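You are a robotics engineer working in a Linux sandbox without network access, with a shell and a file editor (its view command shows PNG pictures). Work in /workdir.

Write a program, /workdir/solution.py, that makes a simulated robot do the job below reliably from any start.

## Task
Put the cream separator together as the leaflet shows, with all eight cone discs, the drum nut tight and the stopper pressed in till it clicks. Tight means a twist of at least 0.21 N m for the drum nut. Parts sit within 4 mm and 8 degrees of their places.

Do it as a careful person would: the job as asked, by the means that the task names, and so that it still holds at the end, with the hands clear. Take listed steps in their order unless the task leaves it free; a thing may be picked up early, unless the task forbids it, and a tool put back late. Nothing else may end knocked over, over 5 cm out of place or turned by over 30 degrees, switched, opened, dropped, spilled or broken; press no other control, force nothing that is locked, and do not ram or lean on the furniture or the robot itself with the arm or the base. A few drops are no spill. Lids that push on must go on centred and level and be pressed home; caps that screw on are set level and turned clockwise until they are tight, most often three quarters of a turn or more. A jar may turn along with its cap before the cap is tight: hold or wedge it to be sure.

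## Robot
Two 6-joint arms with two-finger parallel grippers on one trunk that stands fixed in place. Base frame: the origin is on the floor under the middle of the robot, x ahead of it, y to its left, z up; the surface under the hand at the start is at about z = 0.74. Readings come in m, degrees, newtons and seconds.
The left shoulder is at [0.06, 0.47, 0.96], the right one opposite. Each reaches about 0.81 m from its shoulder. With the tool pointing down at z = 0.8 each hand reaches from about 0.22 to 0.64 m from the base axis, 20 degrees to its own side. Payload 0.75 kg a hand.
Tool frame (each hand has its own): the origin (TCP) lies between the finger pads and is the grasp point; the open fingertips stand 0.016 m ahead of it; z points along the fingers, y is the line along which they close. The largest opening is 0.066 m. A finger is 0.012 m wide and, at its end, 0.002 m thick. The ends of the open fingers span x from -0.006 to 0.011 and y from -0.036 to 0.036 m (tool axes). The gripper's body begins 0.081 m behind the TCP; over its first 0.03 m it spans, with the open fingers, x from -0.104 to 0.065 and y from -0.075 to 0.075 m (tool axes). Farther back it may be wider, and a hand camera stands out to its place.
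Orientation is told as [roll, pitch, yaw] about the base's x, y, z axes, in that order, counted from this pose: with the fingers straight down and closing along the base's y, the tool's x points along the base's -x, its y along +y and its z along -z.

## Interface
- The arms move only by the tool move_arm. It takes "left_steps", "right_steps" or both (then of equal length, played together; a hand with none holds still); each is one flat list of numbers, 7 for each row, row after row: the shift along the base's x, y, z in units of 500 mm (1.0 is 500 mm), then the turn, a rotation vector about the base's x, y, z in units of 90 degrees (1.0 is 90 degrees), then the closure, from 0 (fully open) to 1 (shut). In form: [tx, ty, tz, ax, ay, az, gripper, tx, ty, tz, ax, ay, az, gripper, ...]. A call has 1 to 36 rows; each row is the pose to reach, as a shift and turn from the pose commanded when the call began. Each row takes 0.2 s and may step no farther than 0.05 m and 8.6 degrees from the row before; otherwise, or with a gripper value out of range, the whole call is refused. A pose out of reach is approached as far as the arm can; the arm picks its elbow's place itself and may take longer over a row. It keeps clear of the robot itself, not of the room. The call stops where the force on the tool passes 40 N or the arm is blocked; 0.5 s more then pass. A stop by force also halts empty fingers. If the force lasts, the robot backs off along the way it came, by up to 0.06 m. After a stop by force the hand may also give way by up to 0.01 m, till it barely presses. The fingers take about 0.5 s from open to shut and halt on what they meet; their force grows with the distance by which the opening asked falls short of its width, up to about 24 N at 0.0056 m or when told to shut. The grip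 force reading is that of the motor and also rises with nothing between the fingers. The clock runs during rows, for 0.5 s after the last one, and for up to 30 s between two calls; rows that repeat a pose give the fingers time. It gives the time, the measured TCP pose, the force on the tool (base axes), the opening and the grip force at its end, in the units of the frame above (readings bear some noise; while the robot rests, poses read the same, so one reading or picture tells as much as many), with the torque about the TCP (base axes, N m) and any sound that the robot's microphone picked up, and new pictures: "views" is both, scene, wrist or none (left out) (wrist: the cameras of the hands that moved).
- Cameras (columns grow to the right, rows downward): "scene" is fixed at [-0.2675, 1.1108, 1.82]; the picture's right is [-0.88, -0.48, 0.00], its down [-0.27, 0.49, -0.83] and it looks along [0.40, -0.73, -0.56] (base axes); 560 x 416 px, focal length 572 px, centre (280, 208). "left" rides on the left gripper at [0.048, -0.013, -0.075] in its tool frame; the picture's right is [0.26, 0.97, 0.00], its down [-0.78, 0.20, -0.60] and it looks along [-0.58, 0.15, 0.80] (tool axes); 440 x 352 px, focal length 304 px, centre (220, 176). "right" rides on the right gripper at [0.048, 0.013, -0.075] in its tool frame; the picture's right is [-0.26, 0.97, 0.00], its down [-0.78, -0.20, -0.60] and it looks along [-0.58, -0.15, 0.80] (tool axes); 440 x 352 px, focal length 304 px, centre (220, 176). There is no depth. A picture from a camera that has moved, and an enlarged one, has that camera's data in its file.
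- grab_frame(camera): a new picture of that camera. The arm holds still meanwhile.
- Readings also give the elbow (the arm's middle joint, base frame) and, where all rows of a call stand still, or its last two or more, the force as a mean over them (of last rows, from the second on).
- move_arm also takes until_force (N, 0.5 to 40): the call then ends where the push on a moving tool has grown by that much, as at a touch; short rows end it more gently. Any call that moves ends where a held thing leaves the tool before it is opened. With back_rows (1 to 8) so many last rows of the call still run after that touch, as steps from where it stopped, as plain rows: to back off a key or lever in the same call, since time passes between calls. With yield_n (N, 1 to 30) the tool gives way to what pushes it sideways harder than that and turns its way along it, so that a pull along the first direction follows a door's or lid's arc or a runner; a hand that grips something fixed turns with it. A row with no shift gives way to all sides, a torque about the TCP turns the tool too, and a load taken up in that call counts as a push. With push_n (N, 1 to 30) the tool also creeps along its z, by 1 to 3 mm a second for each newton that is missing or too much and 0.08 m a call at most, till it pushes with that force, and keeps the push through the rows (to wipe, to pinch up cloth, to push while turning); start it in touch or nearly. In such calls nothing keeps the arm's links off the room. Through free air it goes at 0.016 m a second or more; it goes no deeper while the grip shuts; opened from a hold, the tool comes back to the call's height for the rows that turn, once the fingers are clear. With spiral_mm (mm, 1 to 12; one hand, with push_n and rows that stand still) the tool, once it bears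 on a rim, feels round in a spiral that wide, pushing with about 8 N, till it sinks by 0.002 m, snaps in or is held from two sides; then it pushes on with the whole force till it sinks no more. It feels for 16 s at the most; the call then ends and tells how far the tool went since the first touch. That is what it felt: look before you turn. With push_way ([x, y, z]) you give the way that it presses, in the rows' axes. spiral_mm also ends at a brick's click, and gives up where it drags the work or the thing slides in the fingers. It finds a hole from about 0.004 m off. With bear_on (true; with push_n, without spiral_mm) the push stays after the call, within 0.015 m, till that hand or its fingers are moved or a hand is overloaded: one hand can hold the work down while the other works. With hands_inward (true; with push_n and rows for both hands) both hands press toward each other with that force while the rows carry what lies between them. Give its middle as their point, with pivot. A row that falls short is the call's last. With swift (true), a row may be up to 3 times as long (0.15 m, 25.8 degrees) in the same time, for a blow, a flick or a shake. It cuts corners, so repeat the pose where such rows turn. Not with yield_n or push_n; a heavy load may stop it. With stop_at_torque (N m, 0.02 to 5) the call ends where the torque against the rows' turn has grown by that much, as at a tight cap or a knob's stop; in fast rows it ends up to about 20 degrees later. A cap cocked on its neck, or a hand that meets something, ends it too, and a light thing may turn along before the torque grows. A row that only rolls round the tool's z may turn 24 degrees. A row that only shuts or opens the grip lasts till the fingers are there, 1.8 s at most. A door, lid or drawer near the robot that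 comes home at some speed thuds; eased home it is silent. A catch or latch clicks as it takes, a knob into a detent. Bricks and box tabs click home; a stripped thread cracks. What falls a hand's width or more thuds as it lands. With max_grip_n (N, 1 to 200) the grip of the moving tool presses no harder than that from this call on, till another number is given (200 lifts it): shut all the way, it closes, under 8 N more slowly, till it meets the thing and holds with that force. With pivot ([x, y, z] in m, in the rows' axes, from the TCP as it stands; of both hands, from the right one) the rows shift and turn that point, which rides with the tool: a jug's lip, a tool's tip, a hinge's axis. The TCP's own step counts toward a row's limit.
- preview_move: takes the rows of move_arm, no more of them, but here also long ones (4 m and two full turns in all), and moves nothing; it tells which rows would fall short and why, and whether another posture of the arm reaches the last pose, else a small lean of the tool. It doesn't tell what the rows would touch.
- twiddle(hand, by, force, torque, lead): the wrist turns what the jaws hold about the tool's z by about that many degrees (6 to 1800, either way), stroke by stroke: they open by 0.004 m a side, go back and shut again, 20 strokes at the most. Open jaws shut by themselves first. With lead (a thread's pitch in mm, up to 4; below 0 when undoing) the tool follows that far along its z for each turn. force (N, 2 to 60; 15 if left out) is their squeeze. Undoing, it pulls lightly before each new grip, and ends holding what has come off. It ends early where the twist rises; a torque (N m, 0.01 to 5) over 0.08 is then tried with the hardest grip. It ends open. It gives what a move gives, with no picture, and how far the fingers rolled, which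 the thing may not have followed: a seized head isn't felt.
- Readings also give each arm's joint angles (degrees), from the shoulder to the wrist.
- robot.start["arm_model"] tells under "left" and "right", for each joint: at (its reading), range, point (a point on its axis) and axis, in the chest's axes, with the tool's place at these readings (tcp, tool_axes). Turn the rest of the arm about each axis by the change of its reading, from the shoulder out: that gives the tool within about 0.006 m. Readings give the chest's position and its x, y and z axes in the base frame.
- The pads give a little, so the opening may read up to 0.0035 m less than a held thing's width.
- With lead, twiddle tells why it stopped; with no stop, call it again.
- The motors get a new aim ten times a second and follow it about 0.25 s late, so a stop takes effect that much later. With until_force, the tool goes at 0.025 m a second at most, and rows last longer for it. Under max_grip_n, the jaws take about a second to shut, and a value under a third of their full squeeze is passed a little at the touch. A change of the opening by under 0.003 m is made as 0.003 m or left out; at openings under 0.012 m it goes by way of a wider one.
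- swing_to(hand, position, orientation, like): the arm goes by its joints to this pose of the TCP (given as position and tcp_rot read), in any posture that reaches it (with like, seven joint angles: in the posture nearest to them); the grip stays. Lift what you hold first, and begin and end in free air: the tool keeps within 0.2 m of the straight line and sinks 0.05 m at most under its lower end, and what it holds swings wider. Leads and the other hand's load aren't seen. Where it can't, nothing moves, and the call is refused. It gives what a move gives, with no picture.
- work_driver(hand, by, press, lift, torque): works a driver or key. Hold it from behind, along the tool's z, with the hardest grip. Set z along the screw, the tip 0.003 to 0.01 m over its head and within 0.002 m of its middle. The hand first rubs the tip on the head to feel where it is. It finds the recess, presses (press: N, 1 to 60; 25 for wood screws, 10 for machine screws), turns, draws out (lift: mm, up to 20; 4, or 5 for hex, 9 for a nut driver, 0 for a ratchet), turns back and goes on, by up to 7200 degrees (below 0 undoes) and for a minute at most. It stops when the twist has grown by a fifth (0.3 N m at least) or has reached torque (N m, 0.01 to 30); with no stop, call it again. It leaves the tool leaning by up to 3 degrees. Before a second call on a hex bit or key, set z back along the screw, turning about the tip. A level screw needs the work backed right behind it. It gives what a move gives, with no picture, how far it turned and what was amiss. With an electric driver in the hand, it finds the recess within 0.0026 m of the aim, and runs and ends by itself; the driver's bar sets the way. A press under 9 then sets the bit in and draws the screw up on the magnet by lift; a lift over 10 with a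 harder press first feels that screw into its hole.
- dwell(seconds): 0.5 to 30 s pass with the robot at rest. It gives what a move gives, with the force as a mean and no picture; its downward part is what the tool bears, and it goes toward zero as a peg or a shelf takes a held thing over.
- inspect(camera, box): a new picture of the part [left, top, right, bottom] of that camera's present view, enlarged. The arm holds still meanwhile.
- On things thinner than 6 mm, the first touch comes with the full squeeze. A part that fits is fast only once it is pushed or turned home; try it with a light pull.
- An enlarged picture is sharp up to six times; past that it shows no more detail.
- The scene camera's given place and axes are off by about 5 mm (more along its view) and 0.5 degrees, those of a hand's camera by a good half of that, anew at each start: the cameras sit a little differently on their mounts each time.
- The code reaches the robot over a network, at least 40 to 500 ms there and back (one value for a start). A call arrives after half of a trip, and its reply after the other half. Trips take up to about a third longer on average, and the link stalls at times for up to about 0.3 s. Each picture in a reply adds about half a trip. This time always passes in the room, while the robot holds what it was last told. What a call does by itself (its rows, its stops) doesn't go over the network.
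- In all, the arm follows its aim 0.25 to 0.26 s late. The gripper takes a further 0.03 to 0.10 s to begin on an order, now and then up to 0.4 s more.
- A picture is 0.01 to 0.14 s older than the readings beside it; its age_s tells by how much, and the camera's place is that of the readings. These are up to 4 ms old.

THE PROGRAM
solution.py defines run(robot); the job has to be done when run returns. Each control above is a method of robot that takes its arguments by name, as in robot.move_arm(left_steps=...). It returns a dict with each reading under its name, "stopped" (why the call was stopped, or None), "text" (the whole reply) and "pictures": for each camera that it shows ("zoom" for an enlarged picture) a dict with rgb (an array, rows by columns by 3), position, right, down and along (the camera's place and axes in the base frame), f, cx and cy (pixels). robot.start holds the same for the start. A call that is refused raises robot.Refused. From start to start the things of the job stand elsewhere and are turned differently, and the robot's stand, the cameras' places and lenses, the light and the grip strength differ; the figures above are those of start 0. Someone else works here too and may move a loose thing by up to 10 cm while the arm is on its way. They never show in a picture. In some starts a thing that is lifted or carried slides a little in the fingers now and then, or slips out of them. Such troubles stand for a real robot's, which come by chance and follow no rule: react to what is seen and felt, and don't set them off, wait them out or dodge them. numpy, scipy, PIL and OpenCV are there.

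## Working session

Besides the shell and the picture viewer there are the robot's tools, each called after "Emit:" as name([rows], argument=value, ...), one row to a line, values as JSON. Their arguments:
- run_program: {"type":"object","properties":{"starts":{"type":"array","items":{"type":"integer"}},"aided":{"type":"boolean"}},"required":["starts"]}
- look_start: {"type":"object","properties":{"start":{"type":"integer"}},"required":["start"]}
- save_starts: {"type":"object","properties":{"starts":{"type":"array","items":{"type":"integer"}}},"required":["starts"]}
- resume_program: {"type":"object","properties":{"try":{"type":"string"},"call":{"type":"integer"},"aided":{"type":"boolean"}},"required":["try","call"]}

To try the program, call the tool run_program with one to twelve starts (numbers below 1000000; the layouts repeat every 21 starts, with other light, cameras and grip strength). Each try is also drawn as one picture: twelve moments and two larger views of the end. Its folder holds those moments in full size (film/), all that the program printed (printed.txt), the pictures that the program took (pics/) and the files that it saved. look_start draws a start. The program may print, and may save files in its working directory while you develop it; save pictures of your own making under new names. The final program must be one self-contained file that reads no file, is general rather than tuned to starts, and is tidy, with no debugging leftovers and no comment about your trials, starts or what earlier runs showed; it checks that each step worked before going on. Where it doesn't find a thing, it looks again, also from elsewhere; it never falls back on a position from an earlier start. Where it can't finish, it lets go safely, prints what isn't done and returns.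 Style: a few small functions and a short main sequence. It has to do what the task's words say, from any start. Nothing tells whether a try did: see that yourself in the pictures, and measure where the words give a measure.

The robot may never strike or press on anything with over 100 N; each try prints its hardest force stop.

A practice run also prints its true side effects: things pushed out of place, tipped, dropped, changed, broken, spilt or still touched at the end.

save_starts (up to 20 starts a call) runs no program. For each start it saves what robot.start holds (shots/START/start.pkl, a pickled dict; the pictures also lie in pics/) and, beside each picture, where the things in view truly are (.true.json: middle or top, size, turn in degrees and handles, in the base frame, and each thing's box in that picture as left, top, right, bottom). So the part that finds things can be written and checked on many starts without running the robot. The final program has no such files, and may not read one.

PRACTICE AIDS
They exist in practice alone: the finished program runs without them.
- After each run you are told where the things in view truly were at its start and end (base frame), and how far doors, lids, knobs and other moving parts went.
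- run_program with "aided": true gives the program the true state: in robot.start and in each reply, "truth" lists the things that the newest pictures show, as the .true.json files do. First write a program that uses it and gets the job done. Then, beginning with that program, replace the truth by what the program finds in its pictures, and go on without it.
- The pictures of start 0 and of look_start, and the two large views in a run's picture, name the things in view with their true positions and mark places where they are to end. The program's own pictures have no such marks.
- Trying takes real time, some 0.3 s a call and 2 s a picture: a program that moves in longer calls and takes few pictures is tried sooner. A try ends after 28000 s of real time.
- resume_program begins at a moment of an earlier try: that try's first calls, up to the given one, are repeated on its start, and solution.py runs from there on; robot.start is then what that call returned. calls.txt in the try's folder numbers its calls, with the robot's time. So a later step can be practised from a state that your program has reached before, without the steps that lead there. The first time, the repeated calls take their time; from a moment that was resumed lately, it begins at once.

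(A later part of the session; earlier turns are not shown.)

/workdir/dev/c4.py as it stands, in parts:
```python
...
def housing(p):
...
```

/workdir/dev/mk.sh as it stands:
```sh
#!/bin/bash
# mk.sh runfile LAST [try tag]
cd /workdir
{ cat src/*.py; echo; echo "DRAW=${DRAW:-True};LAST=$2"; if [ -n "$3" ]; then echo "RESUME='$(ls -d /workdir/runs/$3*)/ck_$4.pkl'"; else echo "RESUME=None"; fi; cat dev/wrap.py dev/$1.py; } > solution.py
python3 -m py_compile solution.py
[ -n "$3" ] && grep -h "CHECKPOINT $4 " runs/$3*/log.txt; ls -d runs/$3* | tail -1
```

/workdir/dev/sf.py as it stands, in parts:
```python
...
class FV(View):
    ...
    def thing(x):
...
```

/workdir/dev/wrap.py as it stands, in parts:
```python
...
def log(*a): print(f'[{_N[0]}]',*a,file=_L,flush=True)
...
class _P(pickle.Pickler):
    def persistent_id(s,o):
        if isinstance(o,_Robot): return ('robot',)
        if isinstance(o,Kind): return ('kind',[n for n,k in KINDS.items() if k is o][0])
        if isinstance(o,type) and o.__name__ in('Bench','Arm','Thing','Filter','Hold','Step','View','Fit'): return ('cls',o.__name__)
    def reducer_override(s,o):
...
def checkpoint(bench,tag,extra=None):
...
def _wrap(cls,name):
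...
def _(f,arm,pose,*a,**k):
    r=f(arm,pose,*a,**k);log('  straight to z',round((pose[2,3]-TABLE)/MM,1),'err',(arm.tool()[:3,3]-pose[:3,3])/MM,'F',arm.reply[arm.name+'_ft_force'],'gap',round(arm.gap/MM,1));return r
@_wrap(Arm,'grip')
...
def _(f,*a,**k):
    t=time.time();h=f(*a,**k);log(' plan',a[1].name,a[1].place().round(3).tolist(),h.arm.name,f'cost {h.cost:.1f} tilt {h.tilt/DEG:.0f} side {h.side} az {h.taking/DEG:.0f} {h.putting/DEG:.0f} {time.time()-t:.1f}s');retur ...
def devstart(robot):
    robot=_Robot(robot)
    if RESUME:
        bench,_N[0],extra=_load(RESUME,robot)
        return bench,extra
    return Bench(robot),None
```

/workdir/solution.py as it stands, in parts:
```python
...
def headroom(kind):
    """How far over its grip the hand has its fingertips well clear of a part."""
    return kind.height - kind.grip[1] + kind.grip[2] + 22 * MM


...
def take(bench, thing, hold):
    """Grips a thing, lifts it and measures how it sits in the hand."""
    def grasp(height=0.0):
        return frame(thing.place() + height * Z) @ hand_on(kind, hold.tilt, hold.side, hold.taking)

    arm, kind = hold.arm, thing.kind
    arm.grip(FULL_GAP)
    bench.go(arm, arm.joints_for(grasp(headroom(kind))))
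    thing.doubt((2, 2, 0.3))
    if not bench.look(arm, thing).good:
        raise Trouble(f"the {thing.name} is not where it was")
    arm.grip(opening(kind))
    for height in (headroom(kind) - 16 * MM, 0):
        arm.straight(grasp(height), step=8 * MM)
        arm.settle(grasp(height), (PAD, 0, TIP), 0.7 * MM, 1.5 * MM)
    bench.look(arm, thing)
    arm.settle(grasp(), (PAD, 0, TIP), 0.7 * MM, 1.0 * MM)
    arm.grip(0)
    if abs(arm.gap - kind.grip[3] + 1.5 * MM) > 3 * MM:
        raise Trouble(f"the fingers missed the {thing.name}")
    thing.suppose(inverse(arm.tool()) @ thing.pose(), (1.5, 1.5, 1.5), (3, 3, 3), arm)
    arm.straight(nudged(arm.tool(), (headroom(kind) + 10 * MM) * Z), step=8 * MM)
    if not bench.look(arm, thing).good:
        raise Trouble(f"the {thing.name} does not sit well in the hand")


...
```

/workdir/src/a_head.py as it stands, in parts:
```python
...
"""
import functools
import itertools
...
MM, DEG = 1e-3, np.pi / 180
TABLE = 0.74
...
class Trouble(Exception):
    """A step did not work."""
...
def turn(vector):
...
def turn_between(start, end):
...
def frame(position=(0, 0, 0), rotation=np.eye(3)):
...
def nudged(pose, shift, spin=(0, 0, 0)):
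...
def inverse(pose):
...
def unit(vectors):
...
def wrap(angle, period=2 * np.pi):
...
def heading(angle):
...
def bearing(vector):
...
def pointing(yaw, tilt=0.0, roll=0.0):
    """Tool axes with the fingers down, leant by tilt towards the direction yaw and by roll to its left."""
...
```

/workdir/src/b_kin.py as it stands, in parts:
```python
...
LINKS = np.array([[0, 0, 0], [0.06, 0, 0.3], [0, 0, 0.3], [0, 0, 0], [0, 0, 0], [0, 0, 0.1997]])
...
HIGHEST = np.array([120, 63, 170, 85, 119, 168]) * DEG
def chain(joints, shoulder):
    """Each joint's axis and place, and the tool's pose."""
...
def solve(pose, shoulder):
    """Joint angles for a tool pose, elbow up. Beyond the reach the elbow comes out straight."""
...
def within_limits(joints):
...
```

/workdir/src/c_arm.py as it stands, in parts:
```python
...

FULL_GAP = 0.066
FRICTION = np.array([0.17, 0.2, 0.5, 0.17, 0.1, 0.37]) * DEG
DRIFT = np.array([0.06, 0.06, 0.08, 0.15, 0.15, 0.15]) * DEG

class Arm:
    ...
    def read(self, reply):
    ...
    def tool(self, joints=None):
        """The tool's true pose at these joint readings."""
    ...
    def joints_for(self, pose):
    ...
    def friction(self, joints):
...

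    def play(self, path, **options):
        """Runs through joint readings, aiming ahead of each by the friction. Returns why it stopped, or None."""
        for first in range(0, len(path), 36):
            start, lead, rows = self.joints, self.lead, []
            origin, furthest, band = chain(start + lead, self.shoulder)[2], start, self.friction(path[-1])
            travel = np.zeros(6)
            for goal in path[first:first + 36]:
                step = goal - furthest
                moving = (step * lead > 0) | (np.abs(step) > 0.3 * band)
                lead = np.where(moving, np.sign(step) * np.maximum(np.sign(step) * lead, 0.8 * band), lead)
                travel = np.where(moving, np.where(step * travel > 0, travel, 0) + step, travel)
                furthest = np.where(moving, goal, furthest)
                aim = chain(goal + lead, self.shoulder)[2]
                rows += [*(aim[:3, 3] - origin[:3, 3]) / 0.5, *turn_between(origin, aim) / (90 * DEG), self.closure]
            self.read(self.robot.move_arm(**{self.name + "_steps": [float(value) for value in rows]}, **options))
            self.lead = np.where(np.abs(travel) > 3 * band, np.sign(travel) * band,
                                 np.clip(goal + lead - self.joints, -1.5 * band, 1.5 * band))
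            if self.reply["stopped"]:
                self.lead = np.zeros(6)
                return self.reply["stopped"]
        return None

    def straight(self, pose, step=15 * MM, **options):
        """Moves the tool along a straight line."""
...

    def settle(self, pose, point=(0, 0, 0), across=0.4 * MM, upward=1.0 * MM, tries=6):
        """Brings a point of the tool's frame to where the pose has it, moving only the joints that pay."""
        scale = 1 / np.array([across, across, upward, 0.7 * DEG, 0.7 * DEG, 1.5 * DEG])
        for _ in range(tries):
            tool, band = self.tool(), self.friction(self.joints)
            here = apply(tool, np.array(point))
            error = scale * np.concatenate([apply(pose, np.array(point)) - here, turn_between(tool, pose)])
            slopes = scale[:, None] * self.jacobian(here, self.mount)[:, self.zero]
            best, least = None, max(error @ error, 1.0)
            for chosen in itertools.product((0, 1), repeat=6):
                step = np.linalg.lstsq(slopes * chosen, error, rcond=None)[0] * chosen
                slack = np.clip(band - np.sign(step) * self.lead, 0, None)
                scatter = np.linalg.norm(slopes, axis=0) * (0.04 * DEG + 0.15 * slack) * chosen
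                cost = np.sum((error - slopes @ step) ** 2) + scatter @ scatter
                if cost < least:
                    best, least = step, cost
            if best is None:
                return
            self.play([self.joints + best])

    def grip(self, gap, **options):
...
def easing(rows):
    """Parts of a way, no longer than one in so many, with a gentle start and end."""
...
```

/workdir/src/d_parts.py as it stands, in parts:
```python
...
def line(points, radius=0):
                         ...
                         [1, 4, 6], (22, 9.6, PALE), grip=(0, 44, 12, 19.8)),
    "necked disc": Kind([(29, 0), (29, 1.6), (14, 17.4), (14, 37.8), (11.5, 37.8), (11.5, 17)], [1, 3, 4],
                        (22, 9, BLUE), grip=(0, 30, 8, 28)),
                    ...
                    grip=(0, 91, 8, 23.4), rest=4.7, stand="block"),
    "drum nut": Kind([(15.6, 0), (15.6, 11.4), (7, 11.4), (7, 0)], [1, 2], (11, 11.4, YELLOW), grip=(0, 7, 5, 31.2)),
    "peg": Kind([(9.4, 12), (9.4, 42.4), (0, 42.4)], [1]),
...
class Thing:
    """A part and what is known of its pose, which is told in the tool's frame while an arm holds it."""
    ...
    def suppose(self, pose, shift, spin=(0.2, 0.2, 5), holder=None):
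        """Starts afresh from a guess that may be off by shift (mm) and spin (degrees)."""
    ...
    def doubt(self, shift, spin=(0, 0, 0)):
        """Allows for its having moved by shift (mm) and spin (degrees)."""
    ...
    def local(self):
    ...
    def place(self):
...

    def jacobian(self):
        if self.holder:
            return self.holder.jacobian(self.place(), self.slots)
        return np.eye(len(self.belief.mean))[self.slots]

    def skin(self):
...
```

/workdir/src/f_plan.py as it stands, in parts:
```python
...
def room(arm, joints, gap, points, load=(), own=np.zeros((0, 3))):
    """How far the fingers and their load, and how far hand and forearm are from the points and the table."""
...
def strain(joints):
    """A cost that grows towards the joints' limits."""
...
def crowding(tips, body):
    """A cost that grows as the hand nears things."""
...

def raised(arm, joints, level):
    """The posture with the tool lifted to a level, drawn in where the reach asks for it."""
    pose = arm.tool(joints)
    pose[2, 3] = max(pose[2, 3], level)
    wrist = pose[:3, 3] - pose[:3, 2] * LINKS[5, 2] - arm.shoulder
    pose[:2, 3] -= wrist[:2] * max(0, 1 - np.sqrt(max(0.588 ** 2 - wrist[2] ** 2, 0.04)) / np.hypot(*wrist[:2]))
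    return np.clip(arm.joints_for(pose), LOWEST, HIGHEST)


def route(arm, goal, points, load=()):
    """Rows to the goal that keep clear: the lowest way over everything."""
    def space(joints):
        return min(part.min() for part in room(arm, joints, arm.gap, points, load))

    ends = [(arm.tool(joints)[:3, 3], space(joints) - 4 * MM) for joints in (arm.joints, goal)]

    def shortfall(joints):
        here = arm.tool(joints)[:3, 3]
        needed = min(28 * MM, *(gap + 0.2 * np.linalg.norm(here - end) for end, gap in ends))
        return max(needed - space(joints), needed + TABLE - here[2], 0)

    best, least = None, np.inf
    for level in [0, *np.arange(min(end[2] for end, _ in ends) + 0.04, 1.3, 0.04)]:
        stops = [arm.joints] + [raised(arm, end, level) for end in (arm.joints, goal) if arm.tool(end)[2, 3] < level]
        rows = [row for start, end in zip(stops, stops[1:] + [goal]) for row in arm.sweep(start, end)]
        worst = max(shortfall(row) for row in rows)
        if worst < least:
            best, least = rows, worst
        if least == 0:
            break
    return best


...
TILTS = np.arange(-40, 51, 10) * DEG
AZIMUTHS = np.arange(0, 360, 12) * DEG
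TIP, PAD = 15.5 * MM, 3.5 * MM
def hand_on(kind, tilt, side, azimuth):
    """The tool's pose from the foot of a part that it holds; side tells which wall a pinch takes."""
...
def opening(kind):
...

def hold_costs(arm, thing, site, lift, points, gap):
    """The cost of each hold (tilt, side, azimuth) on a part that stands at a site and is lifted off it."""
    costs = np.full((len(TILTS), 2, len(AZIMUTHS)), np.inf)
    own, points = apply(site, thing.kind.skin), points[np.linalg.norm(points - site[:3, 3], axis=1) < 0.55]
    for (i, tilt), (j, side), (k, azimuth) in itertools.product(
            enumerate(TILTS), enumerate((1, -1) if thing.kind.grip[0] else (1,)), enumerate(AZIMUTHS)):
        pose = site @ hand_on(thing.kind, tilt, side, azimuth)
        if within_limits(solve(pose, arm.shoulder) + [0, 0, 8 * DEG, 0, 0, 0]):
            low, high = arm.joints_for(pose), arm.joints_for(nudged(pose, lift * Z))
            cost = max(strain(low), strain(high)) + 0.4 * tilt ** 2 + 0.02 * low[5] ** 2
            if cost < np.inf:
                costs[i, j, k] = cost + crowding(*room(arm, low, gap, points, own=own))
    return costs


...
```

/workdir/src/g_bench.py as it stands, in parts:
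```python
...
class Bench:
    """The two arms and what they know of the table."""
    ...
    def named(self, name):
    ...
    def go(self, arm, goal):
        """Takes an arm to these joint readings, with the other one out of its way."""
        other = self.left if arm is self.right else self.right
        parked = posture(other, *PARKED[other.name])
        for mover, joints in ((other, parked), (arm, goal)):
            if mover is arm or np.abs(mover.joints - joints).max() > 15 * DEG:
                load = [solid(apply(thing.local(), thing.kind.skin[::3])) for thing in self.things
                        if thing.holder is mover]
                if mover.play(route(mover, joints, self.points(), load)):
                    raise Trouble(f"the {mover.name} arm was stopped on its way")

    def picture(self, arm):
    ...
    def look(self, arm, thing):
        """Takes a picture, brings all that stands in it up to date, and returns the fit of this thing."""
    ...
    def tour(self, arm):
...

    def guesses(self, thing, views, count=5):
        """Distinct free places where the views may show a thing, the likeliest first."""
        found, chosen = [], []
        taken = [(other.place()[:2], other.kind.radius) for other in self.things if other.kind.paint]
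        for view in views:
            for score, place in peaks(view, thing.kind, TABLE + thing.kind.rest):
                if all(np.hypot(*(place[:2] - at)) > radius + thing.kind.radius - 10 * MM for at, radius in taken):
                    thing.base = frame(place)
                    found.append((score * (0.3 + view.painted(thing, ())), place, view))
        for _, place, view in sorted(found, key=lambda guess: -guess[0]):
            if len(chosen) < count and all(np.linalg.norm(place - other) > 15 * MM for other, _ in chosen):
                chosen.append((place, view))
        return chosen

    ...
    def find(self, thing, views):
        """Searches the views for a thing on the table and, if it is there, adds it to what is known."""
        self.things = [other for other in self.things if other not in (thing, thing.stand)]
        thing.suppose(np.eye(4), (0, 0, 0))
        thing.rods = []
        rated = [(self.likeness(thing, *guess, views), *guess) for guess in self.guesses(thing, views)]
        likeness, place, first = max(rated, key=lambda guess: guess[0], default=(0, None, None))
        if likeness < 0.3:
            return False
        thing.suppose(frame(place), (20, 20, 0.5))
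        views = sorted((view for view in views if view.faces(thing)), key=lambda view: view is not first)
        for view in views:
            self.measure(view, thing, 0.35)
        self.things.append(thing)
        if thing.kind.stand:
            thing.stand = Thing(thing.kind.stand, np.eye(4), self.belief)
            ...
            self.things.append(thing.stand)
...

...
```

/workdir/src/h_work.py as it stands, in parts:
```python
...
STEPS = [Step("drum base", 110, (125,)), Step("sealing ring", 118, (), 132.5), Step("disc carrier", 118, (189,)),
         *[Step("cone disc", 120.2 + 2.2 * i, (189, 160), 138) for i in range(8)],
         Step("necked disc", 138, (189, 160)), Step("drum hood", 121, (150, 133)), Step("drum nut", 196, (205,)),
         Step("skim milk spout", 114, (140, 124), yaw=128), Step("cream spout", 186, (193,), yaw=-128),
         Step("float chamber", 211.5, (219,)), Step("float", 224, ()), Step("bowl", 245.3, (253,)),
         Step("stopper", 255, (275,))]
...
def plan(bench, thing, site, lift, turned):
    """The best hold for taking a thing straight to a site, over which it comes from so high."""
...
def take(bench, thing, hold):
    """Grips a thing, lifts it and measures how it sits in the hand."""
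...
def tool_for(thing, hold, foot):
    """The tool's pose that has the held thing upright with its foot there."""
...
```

```bash
cd /workdir; python3 - <<'E'
s=open('src/c_arm.py').read()
s=s.replace('''            self.lead = np.where(np.abs(travel) > 3 * band, np.sign(travel) * band,
                                 np.clip(goal + lead - self.joints, -1.5 * band, 1.5 * band))''','''            self.lead = np.where(np.abs(travel) > 3 * band + 0.5 * DEG, np.sign(travel) * band,
                                 np.clip(goal + lead - self.joints, -band - STICTION, band + STICTION))''')
s=s.replace("DRIFT = np.array","STICTION = 0.3 * DEG\nDRIFT = np.array")
s=s.replace("across=0.4 * MM, upward=1.0 * MM, tries=6","across=0.7 * MM, upward=1.5 * MM, tries=5")
s=s.replace("scale = 1 / np.array([across, across, upward, 0.7 * DEG, 0.7 * DEG, 1.5 * DEG])","scale = 1 / np.array([across, across, upward, 1.2 * DEG, 1.2 * DEG, 2.5 * DEG])")
s=s.replace("            best, least = None, max(error @ error, 1.0)\n","            if error @ error < 1.5:\n                return\n            best, least = None, error @ error\n")
open('src/c_arm.py','w').write(s)
E
cat > dev/r4.py <<'E'
def run(robot):
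    bench,first=devstart(robot);arm=bench.right
    step=STEPS[0];housing=bench.stack[0];thing=bench.named(step.name)[0]
    hold=plan(bench,thing,frame([*housing.place()[:2],TABLE+.11]),.04,False)
    take(bench,thing,hold)
    at=lambda h: tool_for(thing,hold,np.append(housing.place()[:2],TABLE+h))
    bench.go(arm,arm.joints_for(at(.146)));bench.look(arm,thing)
    arm.straight(at(.128),step=6*MM);arm.settle(at(.128),thing.local()[:3,3]);bench.look(arm,thing)
    checkpoint(bench,'a',(thing,hold))
    arm.play([arm.joints]*6,push_n=5);log(arm.reply['text']);bench.look(arm,thing)
    for i in range(8):
        q=arm.joints;arm.play([q+[0,0,0,0,0,k*5*DEG] for k in(1,2,3)],push_n=5);log(arm.reply['right_ft_force'],arm.reply['right_moment']);bench.look(arm,thing)
E
dev/mk.sh r4 1 010 0
```

```text
[46] CHECKPOINT 0 63s
runs/010_start0
```

Emit:
resume_program(try="010_start0", call=46, aided=true)

```text
start 0: the program crashed; ended at 141 s after 21 calls; force stops 0; side effects: none; picture: runs/014_start0/film.png
truly, at the start (base frame, m): drum base middle [0.257, -0.197, 0.787], turned -101.0 degrees; sealing ring middle [0.329, -0.301, 0.754], turned -83.0 degrees; disc carrier middle [0.436, -0.054, 0.769], turned -20.0 degrees; cone disc middle [0.239, 0.172, 0.771], turned -88.0 degrees; cone disc middle [0.243, 0.086, 0.771], turned -88.0 degrees; cone disc middle [0.246, 0.0, 0.771], turned -88.0 degrees; cone disc middle [0.25, -0.086, 0.771], turned -88.0 degrees; cone disc middle [0.325, 0.175, 0.771], turned -88.0 degrees; cone disc middle [0.329, 0.089, 0.771], turned -88.0 degrees; cone disc middle [0.332, 0.003, 0.771], turned -88.0 degrees; cone disc middle [0.336, -0.083, 0.771], turned -88.0 degrees; necked top disc middle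 [0.615, -0.008, 0.759], turned -7.0 degrees; drum hood middle [0.486, 0.125, 0.777], turned -179.0 degrees; skim milk spout middle [0.352, -0.483, 0.779], turned 139.0 degrees; cream spout middle [0.707, -0.306, 0.756], turned 31.0 degrees; float chamber middle [0.38, -0.819, 0.76], turned -28.0 degrees
truly, at the end (base frame, m): drum base middle [0.263, -0.202, 0.787], turned -93.0 degrees; sealing ring middle [0.329, -0.301, 0.754], turned -83.0 degrees; disc carrier middle [0.436, -0.054, 0.769], turned -20.0 degrees; cone disc middle [0.239, 0.172, 0.771], turned -88.0 degrees; cone disc middle [0.243, 0.086, 0.771], turned -88.0 degrees; cone disc middle [0.246, 0.0, 0.771], turned -88.0 degrees; cone disc middle [0.25, -0.086, 0.771], turned -88.0 degrees; cone disc middle [0.325, 0.175, 0.771], turned -88.0 degrees; cone disc middle [0.329, 0.089, 0.771], turned -88.0 degrees; cone disc middle [0.332, 0.003, 0.771], turned -88.0 degrees; cone disc middle [0.336, -0.083, 0.771], turned -88.0 degrees; necked top disc middle [0.615, -0.008, 0.759], turned -7.0 degrees; drum hood middle [0.486, 0.125, 0.777], turned -179.0 degrees; skim milk spout middle [0.352, -0.483, 0.779], turned 139.0 degrees; cream spout middle [0.707, -0.306, 0.756], turned 31.0 degrees; float chamber middle [0.38, -0.819, 0.76], turned -28.0 degrees
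Traceback (most recent call last):
  File "solution.py", line 1166, in run
    take(bench,thing,hold)
    ~~~~^^^^^^^^^^^^^^^^^^
  File "solution.py", line 1014, in take
    raise Trouble(f"the {thing.name} does not sit well in the hand")
<run_path>.Trouble: the drum base does not sit well in the hand
```

```bash
cd /workdir; cat runs/014*/log.txt | cut -c1-220 | grep -v "^left\|^chest"
```

```text
[46]  plan drum base [0.257, -0.197, 0.74] right cost 0.2 tilt 0 side 1 az 72 24 0.5s
[47]   grip 66.0 -> 66.0 0.0 moved [-2.27  0.41 -0.83]
[49]   go right [ 54.   7. 119.   0.  53. -18.] err [-0.37 -3.84 -2.03] 3.1s
[50]   look right sup 0.65 size 917 sur 1 ch [ 0.21  0.5  -0.14  0.29 -0.12  0.28] drum base rel [-216.8    53.76   -0.2 ] lean [-0.2  -0.11] | carr:0.49/476/1 peg:0.46/63/0 disc:0.46/104/2 peg:0.50/56/1 peg:0.40/55/0 di
[50]      truth [0.257, -0.197, 0.787] [0.74, 0.835] yaw -101.0 tilt 0 est [0.2573, -0.1965, 0.7873]
[51]   grip 29.8 -> 30.0 0.1 moved [-0.01  0.2  -0.3 ]
[52]   straight to z 116.3 err [ 0.97 -0.51  0.6 ] F [1.4, 0.6, 3.3] gap 30.0
[56]   settle [ 1.07 -0.49  0.59] -> [ 0.28 -0.58  0.3 ] rot [ 0.07 -0.41  0.03] calls 4 F [4.9, 8.0, -3.5]
[57]   straight to z 78.3 err [-0.92 -0.82  1.63] F [-0.8, 2.1, 4.1] gap 30.0
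[61]   settle [-0.9  -0.74  1.61] -> [ 0.28 -0.08  0.34] rot [-0.19  0.34 -0.23] calls 4 F [-6.1, -7.5, 1.2]
[62]   look right sup 0.65 size 848 sur 0 ch [ 0.03 -0.12  0.06  0.06  0.03  0.8 ] drum base rel [-216.74   53.77   -0.19] lean [-0.19 -0.12] | disc:0.41/183/0
[62]      truth [0.257, -0.197, 0.787] [0.74, 0.835] yaw -101.0 tilt 0 est [0.2573, -0.1965, 0.7873]
[64]   settle [0.72 0.28 0.44] -> [0.09 0.04 0.76] rot [-0.38  0.42 -0.13] calls 2 F [-1.5, -2.1, 0.3]
[65]   grip 0.0 -> 13.1 23.5 moved [-0.1 -0.1  0.1]
[66] STOPPED stopped in row 10 (right hand): the held thing left the tool; the commanded pose is now the measured one
[66]   straight to z 143.1 err [-0.82 -2.06 -4.46] F [2.1, 1.3, 1.5] gap 0.0
[67]   look right sup 0.13 size 580 sur 29 ch [-7.78 -0.09 -2.26  0.82  0.67 -0.09] drum base rel [-217.76   51.     59.55] lean [0.12 0.41] | hous:0.64/104/1
[67]      truth [0.263, -0.202, 0.787] [0.74, 0.835] yaw -93.0 tilt 0 est [0.2564, -0.1988, 0.847]
```

```bash
cd /workdir; sed -i 's/    take(bench,thing,hold)/    arm.robot.dwell(seconds=1.0);take(bench,thing,hold)/' dev/r4.py; dev/mk.sh r4 1 010 0
```

```text
[46] CHECKPOINT 0 63s
runs/010_start0
```

Emit:
resume_program(try="010_start0", call=46, aided=true)

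```text
start 0: the program ran to its end; ended at 169 s after 37 calls; force stops 0; side effects: sep drum is still touched; picture: runs/015_start0/film.png
truly, at the start (base frame, m): drum base middle [0.257, -0.197, 0.787], turned -101.0 degrees; sealing ring middle [0.329, -0.301, 0.754], turned -83.0 degrees; disc carrier middle [0.436, -0.054, 0.769], turned -20.0 degrees; cone disc middle [0.239, 0.172, 0.771], turned -88.0 degrees; cone disc middle [0.243, 0.086, 0.771], turned -88.0 degrees; cone disc middle [0.246, 0.0, 0.771], turned -88.0 degrees; cone disc middle [0.25, -0.086, 0.771], turned -88.0 degrees; cone disc middle [0.325, 0.175, 0.771], turned -88.0 degrees; cone disc middle [0.329, 0.089, 0.771], turned -88.0 degrees; cone disc middle [0.332, 0.003, 0.771], turned -88.0 degrees; cone disc middle [0.336, -0.083, 0.771], turned -88.0 degrees; necked top disc middle [0.615, -0.008, 0.759], turned -7.0 degrees; drum hood middle [0.486, 0.125, 0.777], turned -179.0 degrees; skim milk spout middle [0.352, -0.483, 0.779], turned 139.0 degrees; cream spout middle [0.707, -0.306, 0.756], turned 31.0 degrees; float chamber middle [0.38, -0.819, 0.76], turned -28.0 degrees
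truly, at the end (base frame, m): drum base middle [0.474, -0.249, 0.898], turned 175.0 degrees; sealing ring middle [0.329, -0.301, 0.754], turned -83.0 degrees; disc carrier middle [0.436, -0.054, 0.769], turned -20.0 degrees; cone disc middle [0.239, 0.172, 0.771], turned -88.0 degrees; cone disc middle [0.243, 0.086, 0.771], turned -88.0 degrees; cone disc middle [0.246, 0.0, 0.771], turned -88.0 degrees; cone disc middle [0.25, -0.086, 0.771], turned -88.0 degrees; cone disc middle [0.325, 0.175, 0.771], turned -88.0 degrees; cone disc middle [0.329, 0.089, 0.771], turned -88.0 degrees; cone disc middle [0.332, 0.003, 0.771], turned -88.0 degrees; cone disc middle [0.336, -0.083, 0.771], turned -88.0 degrees; necked top disc middle [0.615, -0.008, 0.759], turned -7.0 degrees; drum hood middle [0.486, 0.125, 0.777], turned -179.0 degrees; skim milk spout middle [0.352, -0.483, 0.779], turned 139.0 degrees; cream spout middle [0.707, -0.306, 0.756], turned 31.0 degrees; float chamber middle [0.38, -0.819, 0.76], turned -28.0 degrees
```

```bash
cd /workdir; cat runs/015*/log.txt | cut -c1-220 | grep -v "^left\|^chest" | tail -n +12
```

```text
[57]   look right sup 0.72 size 848 sur 2 ch [-0.1   0.11  0.06 -0.34  0.36 -0.08] drum base rel [-216.87   53.77   -0.19] lean [-0.14 -0.06] | disc:0.44/187/0
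[57]      truth [0.257, -0.197, 0.787] [0.74, 0.835] yaw -101.0 tilt 0 est [0.2573, -0.1965, 0.7873]
[58]   settle [ 0.09 -0.54 -0.89] -> [ 0.37  0.01 -0.81] rot [ 0.47 -0.29 -0.35] calls 1 F [-0.6, 0.4, 3.9]
[59]   grip 0.0 -> 13.1 24.2 moved [-0.01  0.3  -0.3 ]
[60]   straight to z 141.2 err [-1.54 -1.34 -4.42] F [0.0, -0.7, -7.3] gap 13.0
[61]   look right sup 0.76 size 560 sur 0 ch [0.45 0.42 0.03 0.16 0.14 0.07] drum base rel [-218.42   52.66   59.79] lean [0.59 0.14] | hous:0.62/96/0
[61]      truth [0.255, -0.198, 0.847] [0.799, 0.895] yaw -101.0 tilt 0 est [0.2562, -0.1976, 0.8473]
[62]   go right [28. 23. 76.  0. 80.  4.] err [ 0.53  1.43 -4.66] 2.1s
[63]   look right sup 0.67 size 548 sur 1 ch [-0.03 -0.06  0.07 -0.24 -0.25  0.09] drum base rel [  0.41   0.5  141.28] lean [-0.14  0.73] | hous:0.74/144/0
[63]      truth [0.473, -0.249, 0.928] [0.88, 0.977] yaw -149.0 tilt 1 est [0.4744, -0.2492, 0.9288]
[64]   straight to z 205.3 err [0.13 0.08 0.43] F [0.3, 1.0, 2.7] gap 13.0
[64]   settle [ 0.46 -0.26  0.42] -> [ 0.46 -0.26  0.42] rot [-0.24 -0.24  0.33] calls 0 F [0.3, 1.0, 2.7]
[65]   look right sup 0.67 size 548 sur 1 ch [-0.01 -0.04  0.14 -0.16 -0.18  0.06] drum base rel [ -0.2   -0.96 127.38] lean [-0.22  0.37] | hous:0.77/228/0
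[65]      truth [0.473, -0.251, 0.915] [0.867, 0.962] yaw -148.0 tilt 0 est [0.4738, -0.251, 0.9149]
[65] CHECKPOINT a 16s
[66] time_s: 146.7
right_position: [0.4772, -0.2478, 0.9371]
right_tcp_rot: [0.4, -1.3, 24.5]
right_ft_force: [7.3, 4.4, 11.5]
right_mean force: [2.88, 2.13, 6.08]
right_moment: [-0.08, 0.25, -0.17]
right_finger_gap: 0.013
right_finger_force: 23.7
right_joint angles: [27.9, 24.2, 0.0, 79.8, 0.3, 74.8, 3.3]
right_elbow: [0.2167, -0.387, 1.209]
right joints allow a turn about the tool's z of: [170.0, -170.0]
[67]   look right sup 0.26 size 548 sur 4 ch [-0.17 -0.2   0.21  0.18 -0.43 -0.02] drum base rel [  2.89   1.57 119.56] lean [-0.95 -0.18] | hous:0.67/256/0
[67]      truth [0.474, -0.249, 0.907] [0.858, 0.956] yaw -148.0 tilt 2 est [0.4763, -0.2489, 0.9071]
[68] [1.9, 1.4, 3.7] [0.15, -0.1, 0.05]
[69]   look right sup 0.31 size 548 sur 7 ch [-0.3  -0.17  0.14  0.07 -0.54 -0.11] drum base rel [  2.44   0.52 118.45] lean [-0.8 -0.1] | hous:0.66/276/0
[69]      truth [0.474, -0.25, 0.906] [0.857, 0.955] yaw -163.0 tilt 2 est [0.4759, -0.2499, 0.9059]
[70] [-1.0, -1.0, 1.8] [0.04, -0.12, 0.11]
[71]   look right sup 0.58 size 548 sur 16 ch [-0.74  0.24  0.75 -0.11 -0.34 -0.01] drum base rel [  0.8   -0.01 112.49] lean [-0.39  0.06] | hous:0.72/312/0
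[71]      truth [0.474, -0.25, 0.9] [0.851, 0.948] yaw -177.0 tilt 1 est [0.4746, -0.2503, 0.9]
[72] [4.0, 0.8, 11.7] [-0.14, 0.21, 0.21]
[73]   look right sup 0.38 size 548 sur 10 ch [-0.52 -0.02  0.5   0.08 -0.37 -0.07] drum base rel [  1.54   0.4  110.33] lean [-0.35  0.18] | hous:0.70/324/0
[73]      truth [0.474, -0.25, 0.898] [0.85, 0.946] yaw 175.0 tilt 1 est [0.4754, -0.2498, 0.8978]
[74] [1.8, -0.3, 5.5] [-0.1, -0.11, 0.24]
[75]   look right sup 0.26 size 552 sur 9 ch [-0.38 -0.03  0.26 -0.09 -0.58 -0.1 ] drum base rel [  1.94  -0.4  109.99] lean [-0.22  0.14] | hous:0.64/372/2
[75]      truth [0.473, -0.25, 0.898] [0.85, 0.945] yaw 174.0 tilt 0 est [0.476, -0.2505, 0.8975]
[76] [-1.4, -2.9, 8.6] [0.0, -0.05, 0.23]
[77]   look right sup 0.26 size 548 sur 12 ch [-0.42  0.08  0.02 -0.18 -0.65  0.22] drum base rel [  2.36  -1.56 109.67] lean [0.04 0.26] | hous:0.55/404/1 spou:0.44/238/0
[77]      truth [0.473, -0.25, 0.898] [0.85, 0.945] yaw 174.0 tilt 0 est [0.4767, -0.2515, 0.8972]
[78] [-2.8, -3.4, 9.8] [-0.13, 0.02, 0.29]
[79]   look right sup 0.27 size 556 sur 14 ch [-0.46  0.06 -0.08 -0.28 -0.6   0.16] drum base rel [  2.04  -1.79 108.81] lean [0.3  0.29] | hous:0.52/428/1 spou:0.43/338/0
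[79]      truth [0.473, -0.25, 0.898] [0.849, 0.946] yaw 174.0 tilt 1 est [0.4766, -0.2517, 0.8963]
[80] [-2.5, -4.1, 8.2] [0.05, 0.11, 0.24]
[81]   look right sup 0.34 size 548 sur 16 ch [-0.46  0.23  0.08 -0.4  -0.45  0.02] drum base rel [  1.31  -1.16 108.63] lean [0.49 0.3 ] | hous:0.56/404/1
[81]      truth [0.474, -0.249, 0.898] [0.849, 0.947] yaw 174.0 tilt 1 est [0.4761, -0.2511, 0.8961]
[82] [0.4, -0.5, 10.8] [-0.16, 0.39, 0.22]
[83]   look right sup 0.42 size 560 sur 12 ch [-0.37 -0.01  0.18 -0.03 -0.67  0.2 ] drum base rel [  1.41   0.26 108.11] lean [0.41 0.23] | hous:0.61/340/1
[83]      truth [0.474, -0.249, 0.898] [0.849, 0.947] yaw 175.0 tilt 2 est [0.4761, -0.2497, 0.8956]
```

```bash
cd /workdir; python3 - <<'E'
s=open('src/c_arm.py').read()
a=s.index('    def play(self');b=s.index('    def settle(')
s=s[:a]+'''    def play(self, path, touching=False, **options):
        """Runs through joint readings, aiming ahead of each by the friction. In touch, the aim may stay far ahead."""
        for first in range(0, len(path), 36):
            origin, furthest, band = chain(self.joints + self.lead, self.shoulder)[2], self.joints, self.friction(path[-1])
            lead, travel, rows = np.clip(self.lead, -band - STICTION, band + STICTION), np.zeros(6), []
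            for goal in path[first:first + 36]:
                step = goal - furthest
                moving = (step * lead > 0) | (np.abs(step) > 0.3 * band)
                ahead = 0.8 * band if touching else np.maximum(np.sign(step) * lead, 0.8 * band)
                lead = np.where(moving, np.sign(step) * ahead, lead)
                travel = np.where(moving, np.where(step * travel > 0, travel, 0) + step, travel)
                furthest = np.where(moving, goal, furthest)
                aim = chain(goal + lead, self.shoulder)[2]
                rows += [*(aim[:3, 3] - origin[:3, 3]) / 0.5, *turn_between(origin, aim) / (90 * DEG), self.closure]
            self.read(self.robot.move_arm(**{self.name + "_steps": [float(value) for value in rows]}, **options))
            slid = (np.abs(travel) > 3 * band + STICTION) & (not touching)
            self.lead = np.where(slid, np.sign(travel) * band, goal + lead - self.joints)
            if self.reply["stopped"]:
                self.lead = np.zeros(6)
                if "stop_at_torque" not in options:
                    raise Trouble(f"the {self.name} arm {self.reply['stopped']}")
                return

    def straight(self, pose, step=10 * MM, **options):
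        """Moves the tool along a straight line."""
        start = self.tool()
        shift, spin = pose[:3, 3] - start[:3, 3], turn_between(start, pose)
        parts = easing(max(np.linalg.norm(shift) / step, np.linalg.norm(spin) / (5 * DEG)))
        self.play([self.joints_for(nudged(start, part * shift, part * spin)) for part in parts], **options)

    def rise(self, level):
        """Lifts the tool to a level, drawing it in towards the end where the reach asks for it."""
        start = self.tool()[2, 3]
        parts = easing(max(level - start, 0) / (12 * MM))
        self.play([self.raised(self.joints, start + part * (level - start)) for part in parts])

    def raised(self, joints, level):
        pose = self.tool(joints)
        pose[2, 3] = max(pose[2, 3], level)
        wrist = pose[:3, 3] - pose[:3, 2] * LINKS[5, 2] - self.shoulder
        pose[:2, 3] -= wrist[:2] * max(0, 1 - np.sqrt(max(REACH ** 2 - wrist[2] ** 2, 0.04)) / np.hypot(*wrist[:2]))
        return self.joints_for(pose)

'''+s[b:]
s=s.replace("FULL_GAP = 0.066","FULL_GAP, REACH = 0.066, 0.595")
open('src/c_arm.py','w').write(s)

s=open('src/f_plan.py').read()
a=s.index('def raised(');b=s.index('def route(')
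s=s[:a]+s[b:]
s=s.replace("[raised(arm, end, level) for end","[arm.raised(end, level) for end")
s=s.replace("        worst = max(shortfall(row) for row in rows)\n","        worst = max(shortfall(row) for row in rows) + np.any(np.array(stops[1:] + [goal]) > HIGHEST + 3 * DEG)\n")
a=s.index('def hold_costs(')
s=s[:a]+'''def hold_costs(arm, kind, foot, lift, points):
    """The cost of each hold (tilt, side, azimuth) on a part that has its foot there and is lifted off that place."""
    costs = np.full((len(TILTS), 2, len(AZIMUTHS)), np.inf)
    own = foot + kind.skin[np.hypot(*kind.skin[:, :2].T) < kind.radius + MM]
    points = points[np.linalg.norm(points - foot, axis=1) < 0.55]
    for (i, tilt), (j, side), (k, azimuth) in itertools.product(
            enumerate(TILTS), enumerate((1, -1) if kind.grip[0] else (1,)), enumerate(AZIMUTHS)):
        pose = frame(foot) @ hand_on(kind, tilt, side, azimuth)
        if within_limits(solve(pose, arm.shoulder) + [0, 0, 8 * DEG, 0, 0, 0]):
            low, high = arm.joints_for(pose), arm.joints_for(nudged(pose, lift * Z))
            cost = max(strain(low), strain(high)) + 0.4 * tilt ** 2 + 0.02 * low[5] ** 2
            if cost < np.inf:
                costs[i, j, k] = cost + crowding(*room(arm, low, opening(kind), points, own=own))
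    return costs


def best_hold(taking, putting, yaw=None, new_yaw=None):
    """The least cost of taking and putting, with its tilt, side and both azimuths. A pipe turns with the hand."""
    total = taking[..., :, None] + putting[..., None, :]
    if yaw is not None:
        at_pipe = np.abs(wrap(AZIMUTHS + np.array([[90], [-90]]) * DEG - yaw)) < 30 * DEG
        astray = np.abs(wrap(AZIMUTHS - AZIMUTHS[:, None] - new_yaw + yaw)) > AZIMUTHS[1] * 0.51
        total = np.where(at_pipe[..., None] | astray, np.inf, total)
    i, j, take, put = np.unravel_index(total.argmin(), total.shape)
    return total.min(), TILTS[i], (1, -1)[j], AZIMUTHS[take], AZIMUTHS[put]
'''
open('src/f_plan.py','w').write(s)

s=open('src/g_bench.py').read()
s=s.replace('''                if mover.play(route(mover, joints, self.points(), load)):
                    raise Trouble(f"the {mover.name} arm was stopped on its way")
''','''                mover.play(route(mover, joints, self.points(), load))
''')
s=s.replace('''    def guesses(self''','''    def viewpoints(self, point):
        """Clear postures that show a point from above, each as unlike the ones before it as may be."""
        arm = min(self.arms, key=lambda one: np.linalg.norm(point - one.shoulder))
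        points, options, chosen = self.points(), [], []
        for tilt, azimuth, distance in itertools.product((-20, 0, 25), AZIMUTHS[::2], (0.26, 0.34, 0.44)):
            rotation = pointing(azimuth, tilt * DEG)
            sight = rotation @ unit(np.array([-0.4, -0.12 * arm.side, 0.9]))
            joints = arm.joints_for(frame(point - distance * sight - rotation @ arm.lens[:3, 3], rotation))
            if strain(joints) < 0.5 and min(part.min() for part in room(arm, joints, FULL_GAP, points)) > 30 * MM:
                options.append((3 * distance + sight[2] + 0.1 * np.abs(joints - arm.joints).sum(), sight, joints))
        while options:
            _, sight, joints = min(options, key=lambda option: option[0])
            options = [option for option in options if option[1] @ sight < np.cos(22 * DEG)]
            yield arm, joints

    def views_of(self, point, count):
        views = []
        for arm, joints in itertools.islice(self.viewpoints(point), count):
            arm.grip(FULL_GAP)
            self.go(arm, joints)
            views.append(self.picture(arm))
        return views

    def search(self, thing):
        """Looks for a thing that is not where it was: round about first, then all over the table."""
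        views = self.views_of(np.append(thing.place()[:2], TABLE), 3)
        for arm in (None, *self.arms):
            views += self.tour(arm) if arm else []
            if self.find(thing, views):
                return
        raise Trouble(f"the {thing.name} was not found")

    def guesses(self''')
s=s.replace('''        thing.suppose(np.eye(4), (0, 0, 0))
        thing.rods = []''','''        thing.suppose(np.eye(4), (0, 0, 0))
        thing.rods, thing.stand = [], None''')
open('src/g_bench.py','w').write(s)
s=open('src/d_parts.py').read()
s=s.replace('''    def jacobian(self):
        if self.holder:''','''    def yaw(self):
        return bearing(self.pose()[:3, 0])

    def level(self):
        """The height of its foot over the table."""
        return self.place()[2] - TABLE

    def jacobian(self):
        if self.holder:''')
open('src/d_parts.py','w').write(s)
E
cat > src/h_work.py <<'E'


# ---------------------------------------------------------------- handling

@dataclass
class Place:
    """Where a part is to go: onto the axis of another. Heights are those of the part's foot over the table."""
    anchor: Thing
    seat: float
    top: float              # of what it has to clear on the way there
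    release: float = None   # where it is let go, if the fingers cannot follow it to its seat
    yaw: float = None       # of its pipe
    twist: float = 0        # by how much the hand has to turn it there

    def at(self, level):
        pose = self.anchor.pose()
        return pose[:3, 3] + pose[:3, 2] * (TABLE + level - pose[2, 3])


@dataclass
class Hold:
    """How an arm takes a part to a place."""
    cost: float
    tilt: float
    side: int
    taking: float
    putting: float
    arm: Arm
    place: Place


HOVER, STAGE = 22 * MM, 12 * MM
PECKS = [0 * X] * 2 + [radius * MM * heading(2.4 * i) for i, radius in enumerate(np.linspace(1, 3, 12))]


def headroom(kind):
    """How far over its grip the hand has its fingertips well clear of a part."""
    return kind.height - kind.grip[1] + kind.grip[2] + HOVER


def costs_at(bench, thing, place):
    """For each arm, the costs of the holds on a thing at a place."""
    low, points = place.release or place.seat, bench.points(without=thing)
    lift = max(place.top + HOVER - low, headroom(thing.kind))
    costs = {arm: hold_costs(arm, thing.kind, place.at(low), lift, points) for arm in bench.arms}
    return {arm: np.max([np.roll(cost, shift, axis=2) for shift in range(round(place.twist / AZIMUTHS[1]) + 1)], axis=0)
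            for arm, cost in costs.items()}


def either_arm(taking, putting, yaw, place):
    holds = [Hold(*best_hold(taking[arm], putting[arm], yaw, place.yaw), arm, place) for arm in taking]
    return min(holds, key=lambda hold: hold.cost)


def resting_places(bench, thing, count=4):
    """Free places to put a thing down, within the best reach of the arms."""
    def awkward(point):
        reach = [np.hypot(*(point - arm.shoulder)[:2]) for arm in bench.arms]
        return max(reach) if thing.place()[1] > bench.stack[0].place()[1] else abs(reach[0] - 0.42)

    if thing.kind.stand:
        taken = [other.stand for other in bench.things if other is not thing]
        stands = [stand for stand in bench.named(thing.kind.stand) if stand not in taken]
        return [Place(stand, thing.kind.rest, max(stand.kind.height, thing.kind.rest))
                for stand in sorted(stands, key=lambda stand: awkward(stand.place()))[:count]]
    points, spots = bench.points(without=thing)[::3, :2], []
    width = np.hypot(*thing.kind.skin[:, :2].T).max()
    grid = [np.array([x, y, TABLE]) for x in np.arange(0.28, 0.57, 0.02) for y in np.arange(-0.75, 0.35, 0.02)]
    free = [(np.linalg.norm(points - spot[:2], axis=1).min() - width, spot) for spot in grid]
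    for _, spot in sorted(((awkward(spot) - 2 * min(gap, 0.09), spot) for gap, spot in free if gap > 0.05),
                          key=lambda option: option[0]):
        if len(spots) < count and all(np.linalg.norm(spot - other) > 0.05 for other in spots):
            spots.append(spot)
    return [Place(Thing("spot", frame(spot), bench.belief), 0, 0) for spot in spots]


def plan(bench, thing, place):
    """The best hold for taking a thing to its place or, if there is no good one, to a place on the way there."""
    yaw = None if place.yaw is None else thing.yaw()
    taking, putting = costs_at(bench, thing, Place(thing, thing.level(), 0)), costs_at(bench, thing, place)
    best = either_arm(taking, putting, yaw, place)
    for stop in resting_places(bench, thing) if best.cost > 5 else ():
        resting = costs_at(bench, thing, stop)
        for stop.yaw in [None] if yaw is None else AZIMUTHS:
            hold = either_arm(taking, resting, yaw, dataclasses.replace(stop))
            hold.cost += 3 + either_arm(resting, putting, stop.yaw, place).cost
            best = min(best, hold, key=lambda one: one.cost)
    if best.cost == np.inf:
        raise Trouble(f"there is no way to take hold of the {thing.name}")
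    return best


def take(bench, thing, hold):
    """Grips a thing, lifts it and measures how it sits in the hand."""
    def grasp(height=0.0):
        return frame(thing.place() + height * Z) @ hand_on(kind, hold.tilt, hold.side, hold.taking)

    def check():
        thing.doubt((1.5, 1.5, 0.3))
        if not bench.look(arm, thing).good:
            raise Trouble(f"the {thing.name} is not where it was")

    arm, kind = hold.arm, thing.kind
    arm.grip(FULL_GAP)
    bench.go(arm, arm.joints_for(grasp(headroom(kind))))
    check()
    arm.closure = 1 - opening(kind) / FULL_GAP
    for height in (headroom(kind) - HOVER + 5 * MM, 0):
        arm.straight(grasp(height), step=8 * MM)
        arm.settle(grasp(height), (PAD, 0, TIP), 1 * MM, 2 * MM)
    check()
    arm.settle(grasp(), (PAD, 0, TIP), 1 * MM, 0.8 * MM)
    arm.grip(0)
    if abs(arm.gap - kind.grip[3] + 1.5 * MM) > 3 * MM:
        raise Trouble(f"the fingers missed the {thing.name}")
    thing.suppose(inverse(arm.tool()) @ thing.pose(), (1.5, 1.5, 1.5), (3, 3, 3), arm)
    clear = thing.stand.kind.height - kind.rest if thing.stand else 0
    thing.stand = None
    arm.rise(arm.tool()[2, 3] + clear + HOVER)
    measure_held(bench, thing)


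def measure_held(bench, thing):
    thing.doubt((1.5, 0.3, 1.5), (2, 3, 2))
    if not bench.look(thing.holder, thing).good:
        raise Trouble(f"the {thing.name} does not sit well in the hand")


def tool_for(thing, hold, level, offset=0 * X):
    """The tool's pose that has the held thing upright over its place, with the foot at this level."""
    local = thing.local()
    rotation = hand_on(thing.kind, hold.tilt, hold.side, hold.putting)[:3, :3]
    rotation = turn(np.cross(rotation @ local[:3, 2], Z)) @ rotation
    if hold.place.yaw is not None:
        rotation = turn((hold.place.yaw - bearing(rotation @ local[:3, 0])) * Z) @ rotation
    return frame(hold.place.at(level) + offset - rotation @ local[:3, 3], rotation)


def twist(thing, hold, angle, level, **options):
    """Turns the held thing clockwise about its axis, aiming its foot at a level."""
    path = []
    for _ in range(round(abs(angle) / (4 * DEG))):
        hold.putting -= np.sign(angle) * 4 * DEG
        path.append(hold.arm.joints_for(tool_for(thing, hold, level)))
    hold.arm.play(path, touching=True, **options)


def lower(bench, thing, hold):
    """Lets a held thing down in short stages. Where it catches, it is lifted a little and tried again just beside."""
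    arm, place = hold.arm, hold.place
    goal, level, pecks = place.release or place.seat, place.top + 4 * MM, iter(PECKS)
    offset = next(pecks)
    arm.straight(tool_for(thing, hold, level), step=6 * MM)
    while True:
        arm.settle(tool_for(thing, hold, level, offset), thing.local()[:3, 3], upward=2.5 * MM)
        aim = max(level - STAGE, goal - (1 if place.release else 6) * MM)
        arm.straight(tool_for(thing, hold, aim, offset), step=4 * MM, touching=True)
        if thing.name == "drum base" and thing.level() < place.top - 3 * MM:
            find_key(thing, hold)
        level = thing.level()
        if level < goal + 2 * MM:
            return
        if level > aim + 6 * MM:
            offset, level = next(pecks, None), level + 4 * MM
            if offset is None:
                raise Trouble(f"the {thing.name} does not go into its place")
            arm.straight(tool_for(thing, hold, level, offset), step=4 * MM)
            measure_held(bench, thing)


def find_key(thing, hold):
    """Turns the drum base on the square spindle till it drops."""
    start, seat = hold.putting, hold.place.seat
    while thing.level() > seat + 4 * MM and start - hold.putting < hold.place.twist:
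        twist(thing, hold, 16 * DEG, seat - 2 * MM)
    if thing.level() > seat + 4 * MM:
        twist(thing, hold, hold.putting - start, hold.place.top + 4 * MM)
    else:
        twist(thing, hold, -8 * DEG, seat - 6 * MM)


def let_go(bench, thing, hold):
    arm, place = hold.arm, hold.place
    yaw = thing.yaw()
    arm.grip(min(arm.gap + 10 * MM, FULL_GAP))
    thing.suppose(frame(place.at(place.seat), turn(yaw * Z)), (1, 1, 1.5), (0.7, 0.7, 3))
    thing.stand = place.anchor if place.anchor.name == thing.kind.stand else None
    arm.rise(TABLE + max(place.top, place.seat + thing.kind.height) + 40 * MM)
    arm.grip(FULL_GAP)


def put(bench, thing, hold):
    bench.go(hold.arm, hold.arm.joints_for(tool_for(thing, hold, hold.place.top + HOVER)))
    measure_held(bench, thing)
    lower(bench, thing, hold)
    let_go(bench, thing, hold)
    bench.look(hold.arm, thing)


# ---------------------------------------------------------------- the job

@dataclass
class Step:
    """A step of the leaflet, in mm over the table and degrees from the crank's side."""
    name: str
    onto: str
    seat: float
    release: float = None
    yaw: float = None
    twist: float = 0


STEPS = [Step("drum base", "housing", 110, twist=96), Step("sealing ring", "drum base", 118, release=132.5),
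         Step("disc carrier", "drum base", 118),
         *[Step("cone disc", "drum base", 120.2 + 2.2 * i, release=138) for i in range(8)],
         Step("necked disc", "drum base", 138), Step("drum hood", "drum base", 121),
         Step("drum nut", "drum base", 196, twist=72), Step("skim milk spout", "housing", 114, yaw=128),
         Step("cream spout", "skim milk spout", 186, yaw=-128), Step("float chamber", "cream spout", 211.5),
         Step("float", "float chamber", 224), Step("bowl", "float chamber", 245.3), Step("stopper", "bowl", 255)]


def place_of(bench, step):
    anchor = next(part for part in bench.stack if part.name == step.onto)
    top = max(part.level() + part.kind.height for part in bench.stack)
    yaw = None if step.yaw is None else bench.stack[0].yaw() + step.yaw * DEG
    return Place(anchor, step.seat * MM, top, step.release and step.release * MM, yaw, step.twist * DEG)


def assemble(bench, step):
    place = place_of(bench, step)
    thing = min(bench.named(step.name), key=lambda part: np.linalg.norm(part.place() - bench.right.shoulder))
    for _ in range(6):
        hold = plan(bench, thing, place)
        try:
            take(bench, thing, hold)
            put(bench, thing, hold)
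            if hold.place is place:
                bench.stack.append(thing)
                return
        except Trouble as trouble:
            log('TROUBLE', trouble)
            if hold.arm.closure == 1 and hold.arm.gap > 1 * MM and thing.holder:
                raise
            thing.suppose(thing.pose(), (0, 0, 0))
            hold.arm.grip(FULL_GAP)
            hold.arm.rise(hold.arm.tool()[2, 3] + 0.06)
            bench.search(thing)
E
sed -i 's/^import functools/import dataclasses\nimport functools/' src/a_head.py
sed -i "s/'Hold','Step',/'Hold','Step','Place',/g" dev/wrap.py
sed -i "s/{h.putting\/DEG:.0f} {time/{h.putting\/DEG:.0f} to {h.place.anchor.name} {h.place.anchor.place().round(2)} {time/" dev/wrap.py
python3 - <<'E'
s=open('/workdir/dev/wrap.py').read()
s=s.replace("'gap',round(arm.gap/MM,1));return r","'gap',round(arm.gap/MM,1),_held(arm));return r")
s=s.replace("def devstart(robot):","""def _held(arm):
    return ' '.join(f'foot {t.level()/MM:.1f}' for t in (_B[0].things if _B[0] else []) if t.holder is arm)
@_wrap(None,'twist')
def _(f,thing,hold,*a,**k):
    r=f(thing,hold,*a,**k);arm=hold.arm;log('  twist az',round(hold.putting/DEG),'got',round(bearing(-arm.tool()[:3,0])/DEG),_held(arm),'F',arm.reply[arm.name+'_ft_force'],'M',arm.reply[arm.name+'_moment']);return r
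def devstart(robot):""")
s=s.replace("        return bench,extra\n    return Bench(robot),None","    else: bench,extra=Bench(robot),None\n    _B[0]=bench\n    return bench,extra")
open('/workdir/dev/wrap.py','w').write(s)
E
dev/mk.sh r1 5 010 0
```

```text
[46] CHECKPOINT 0 63s
runs/010_start0
```

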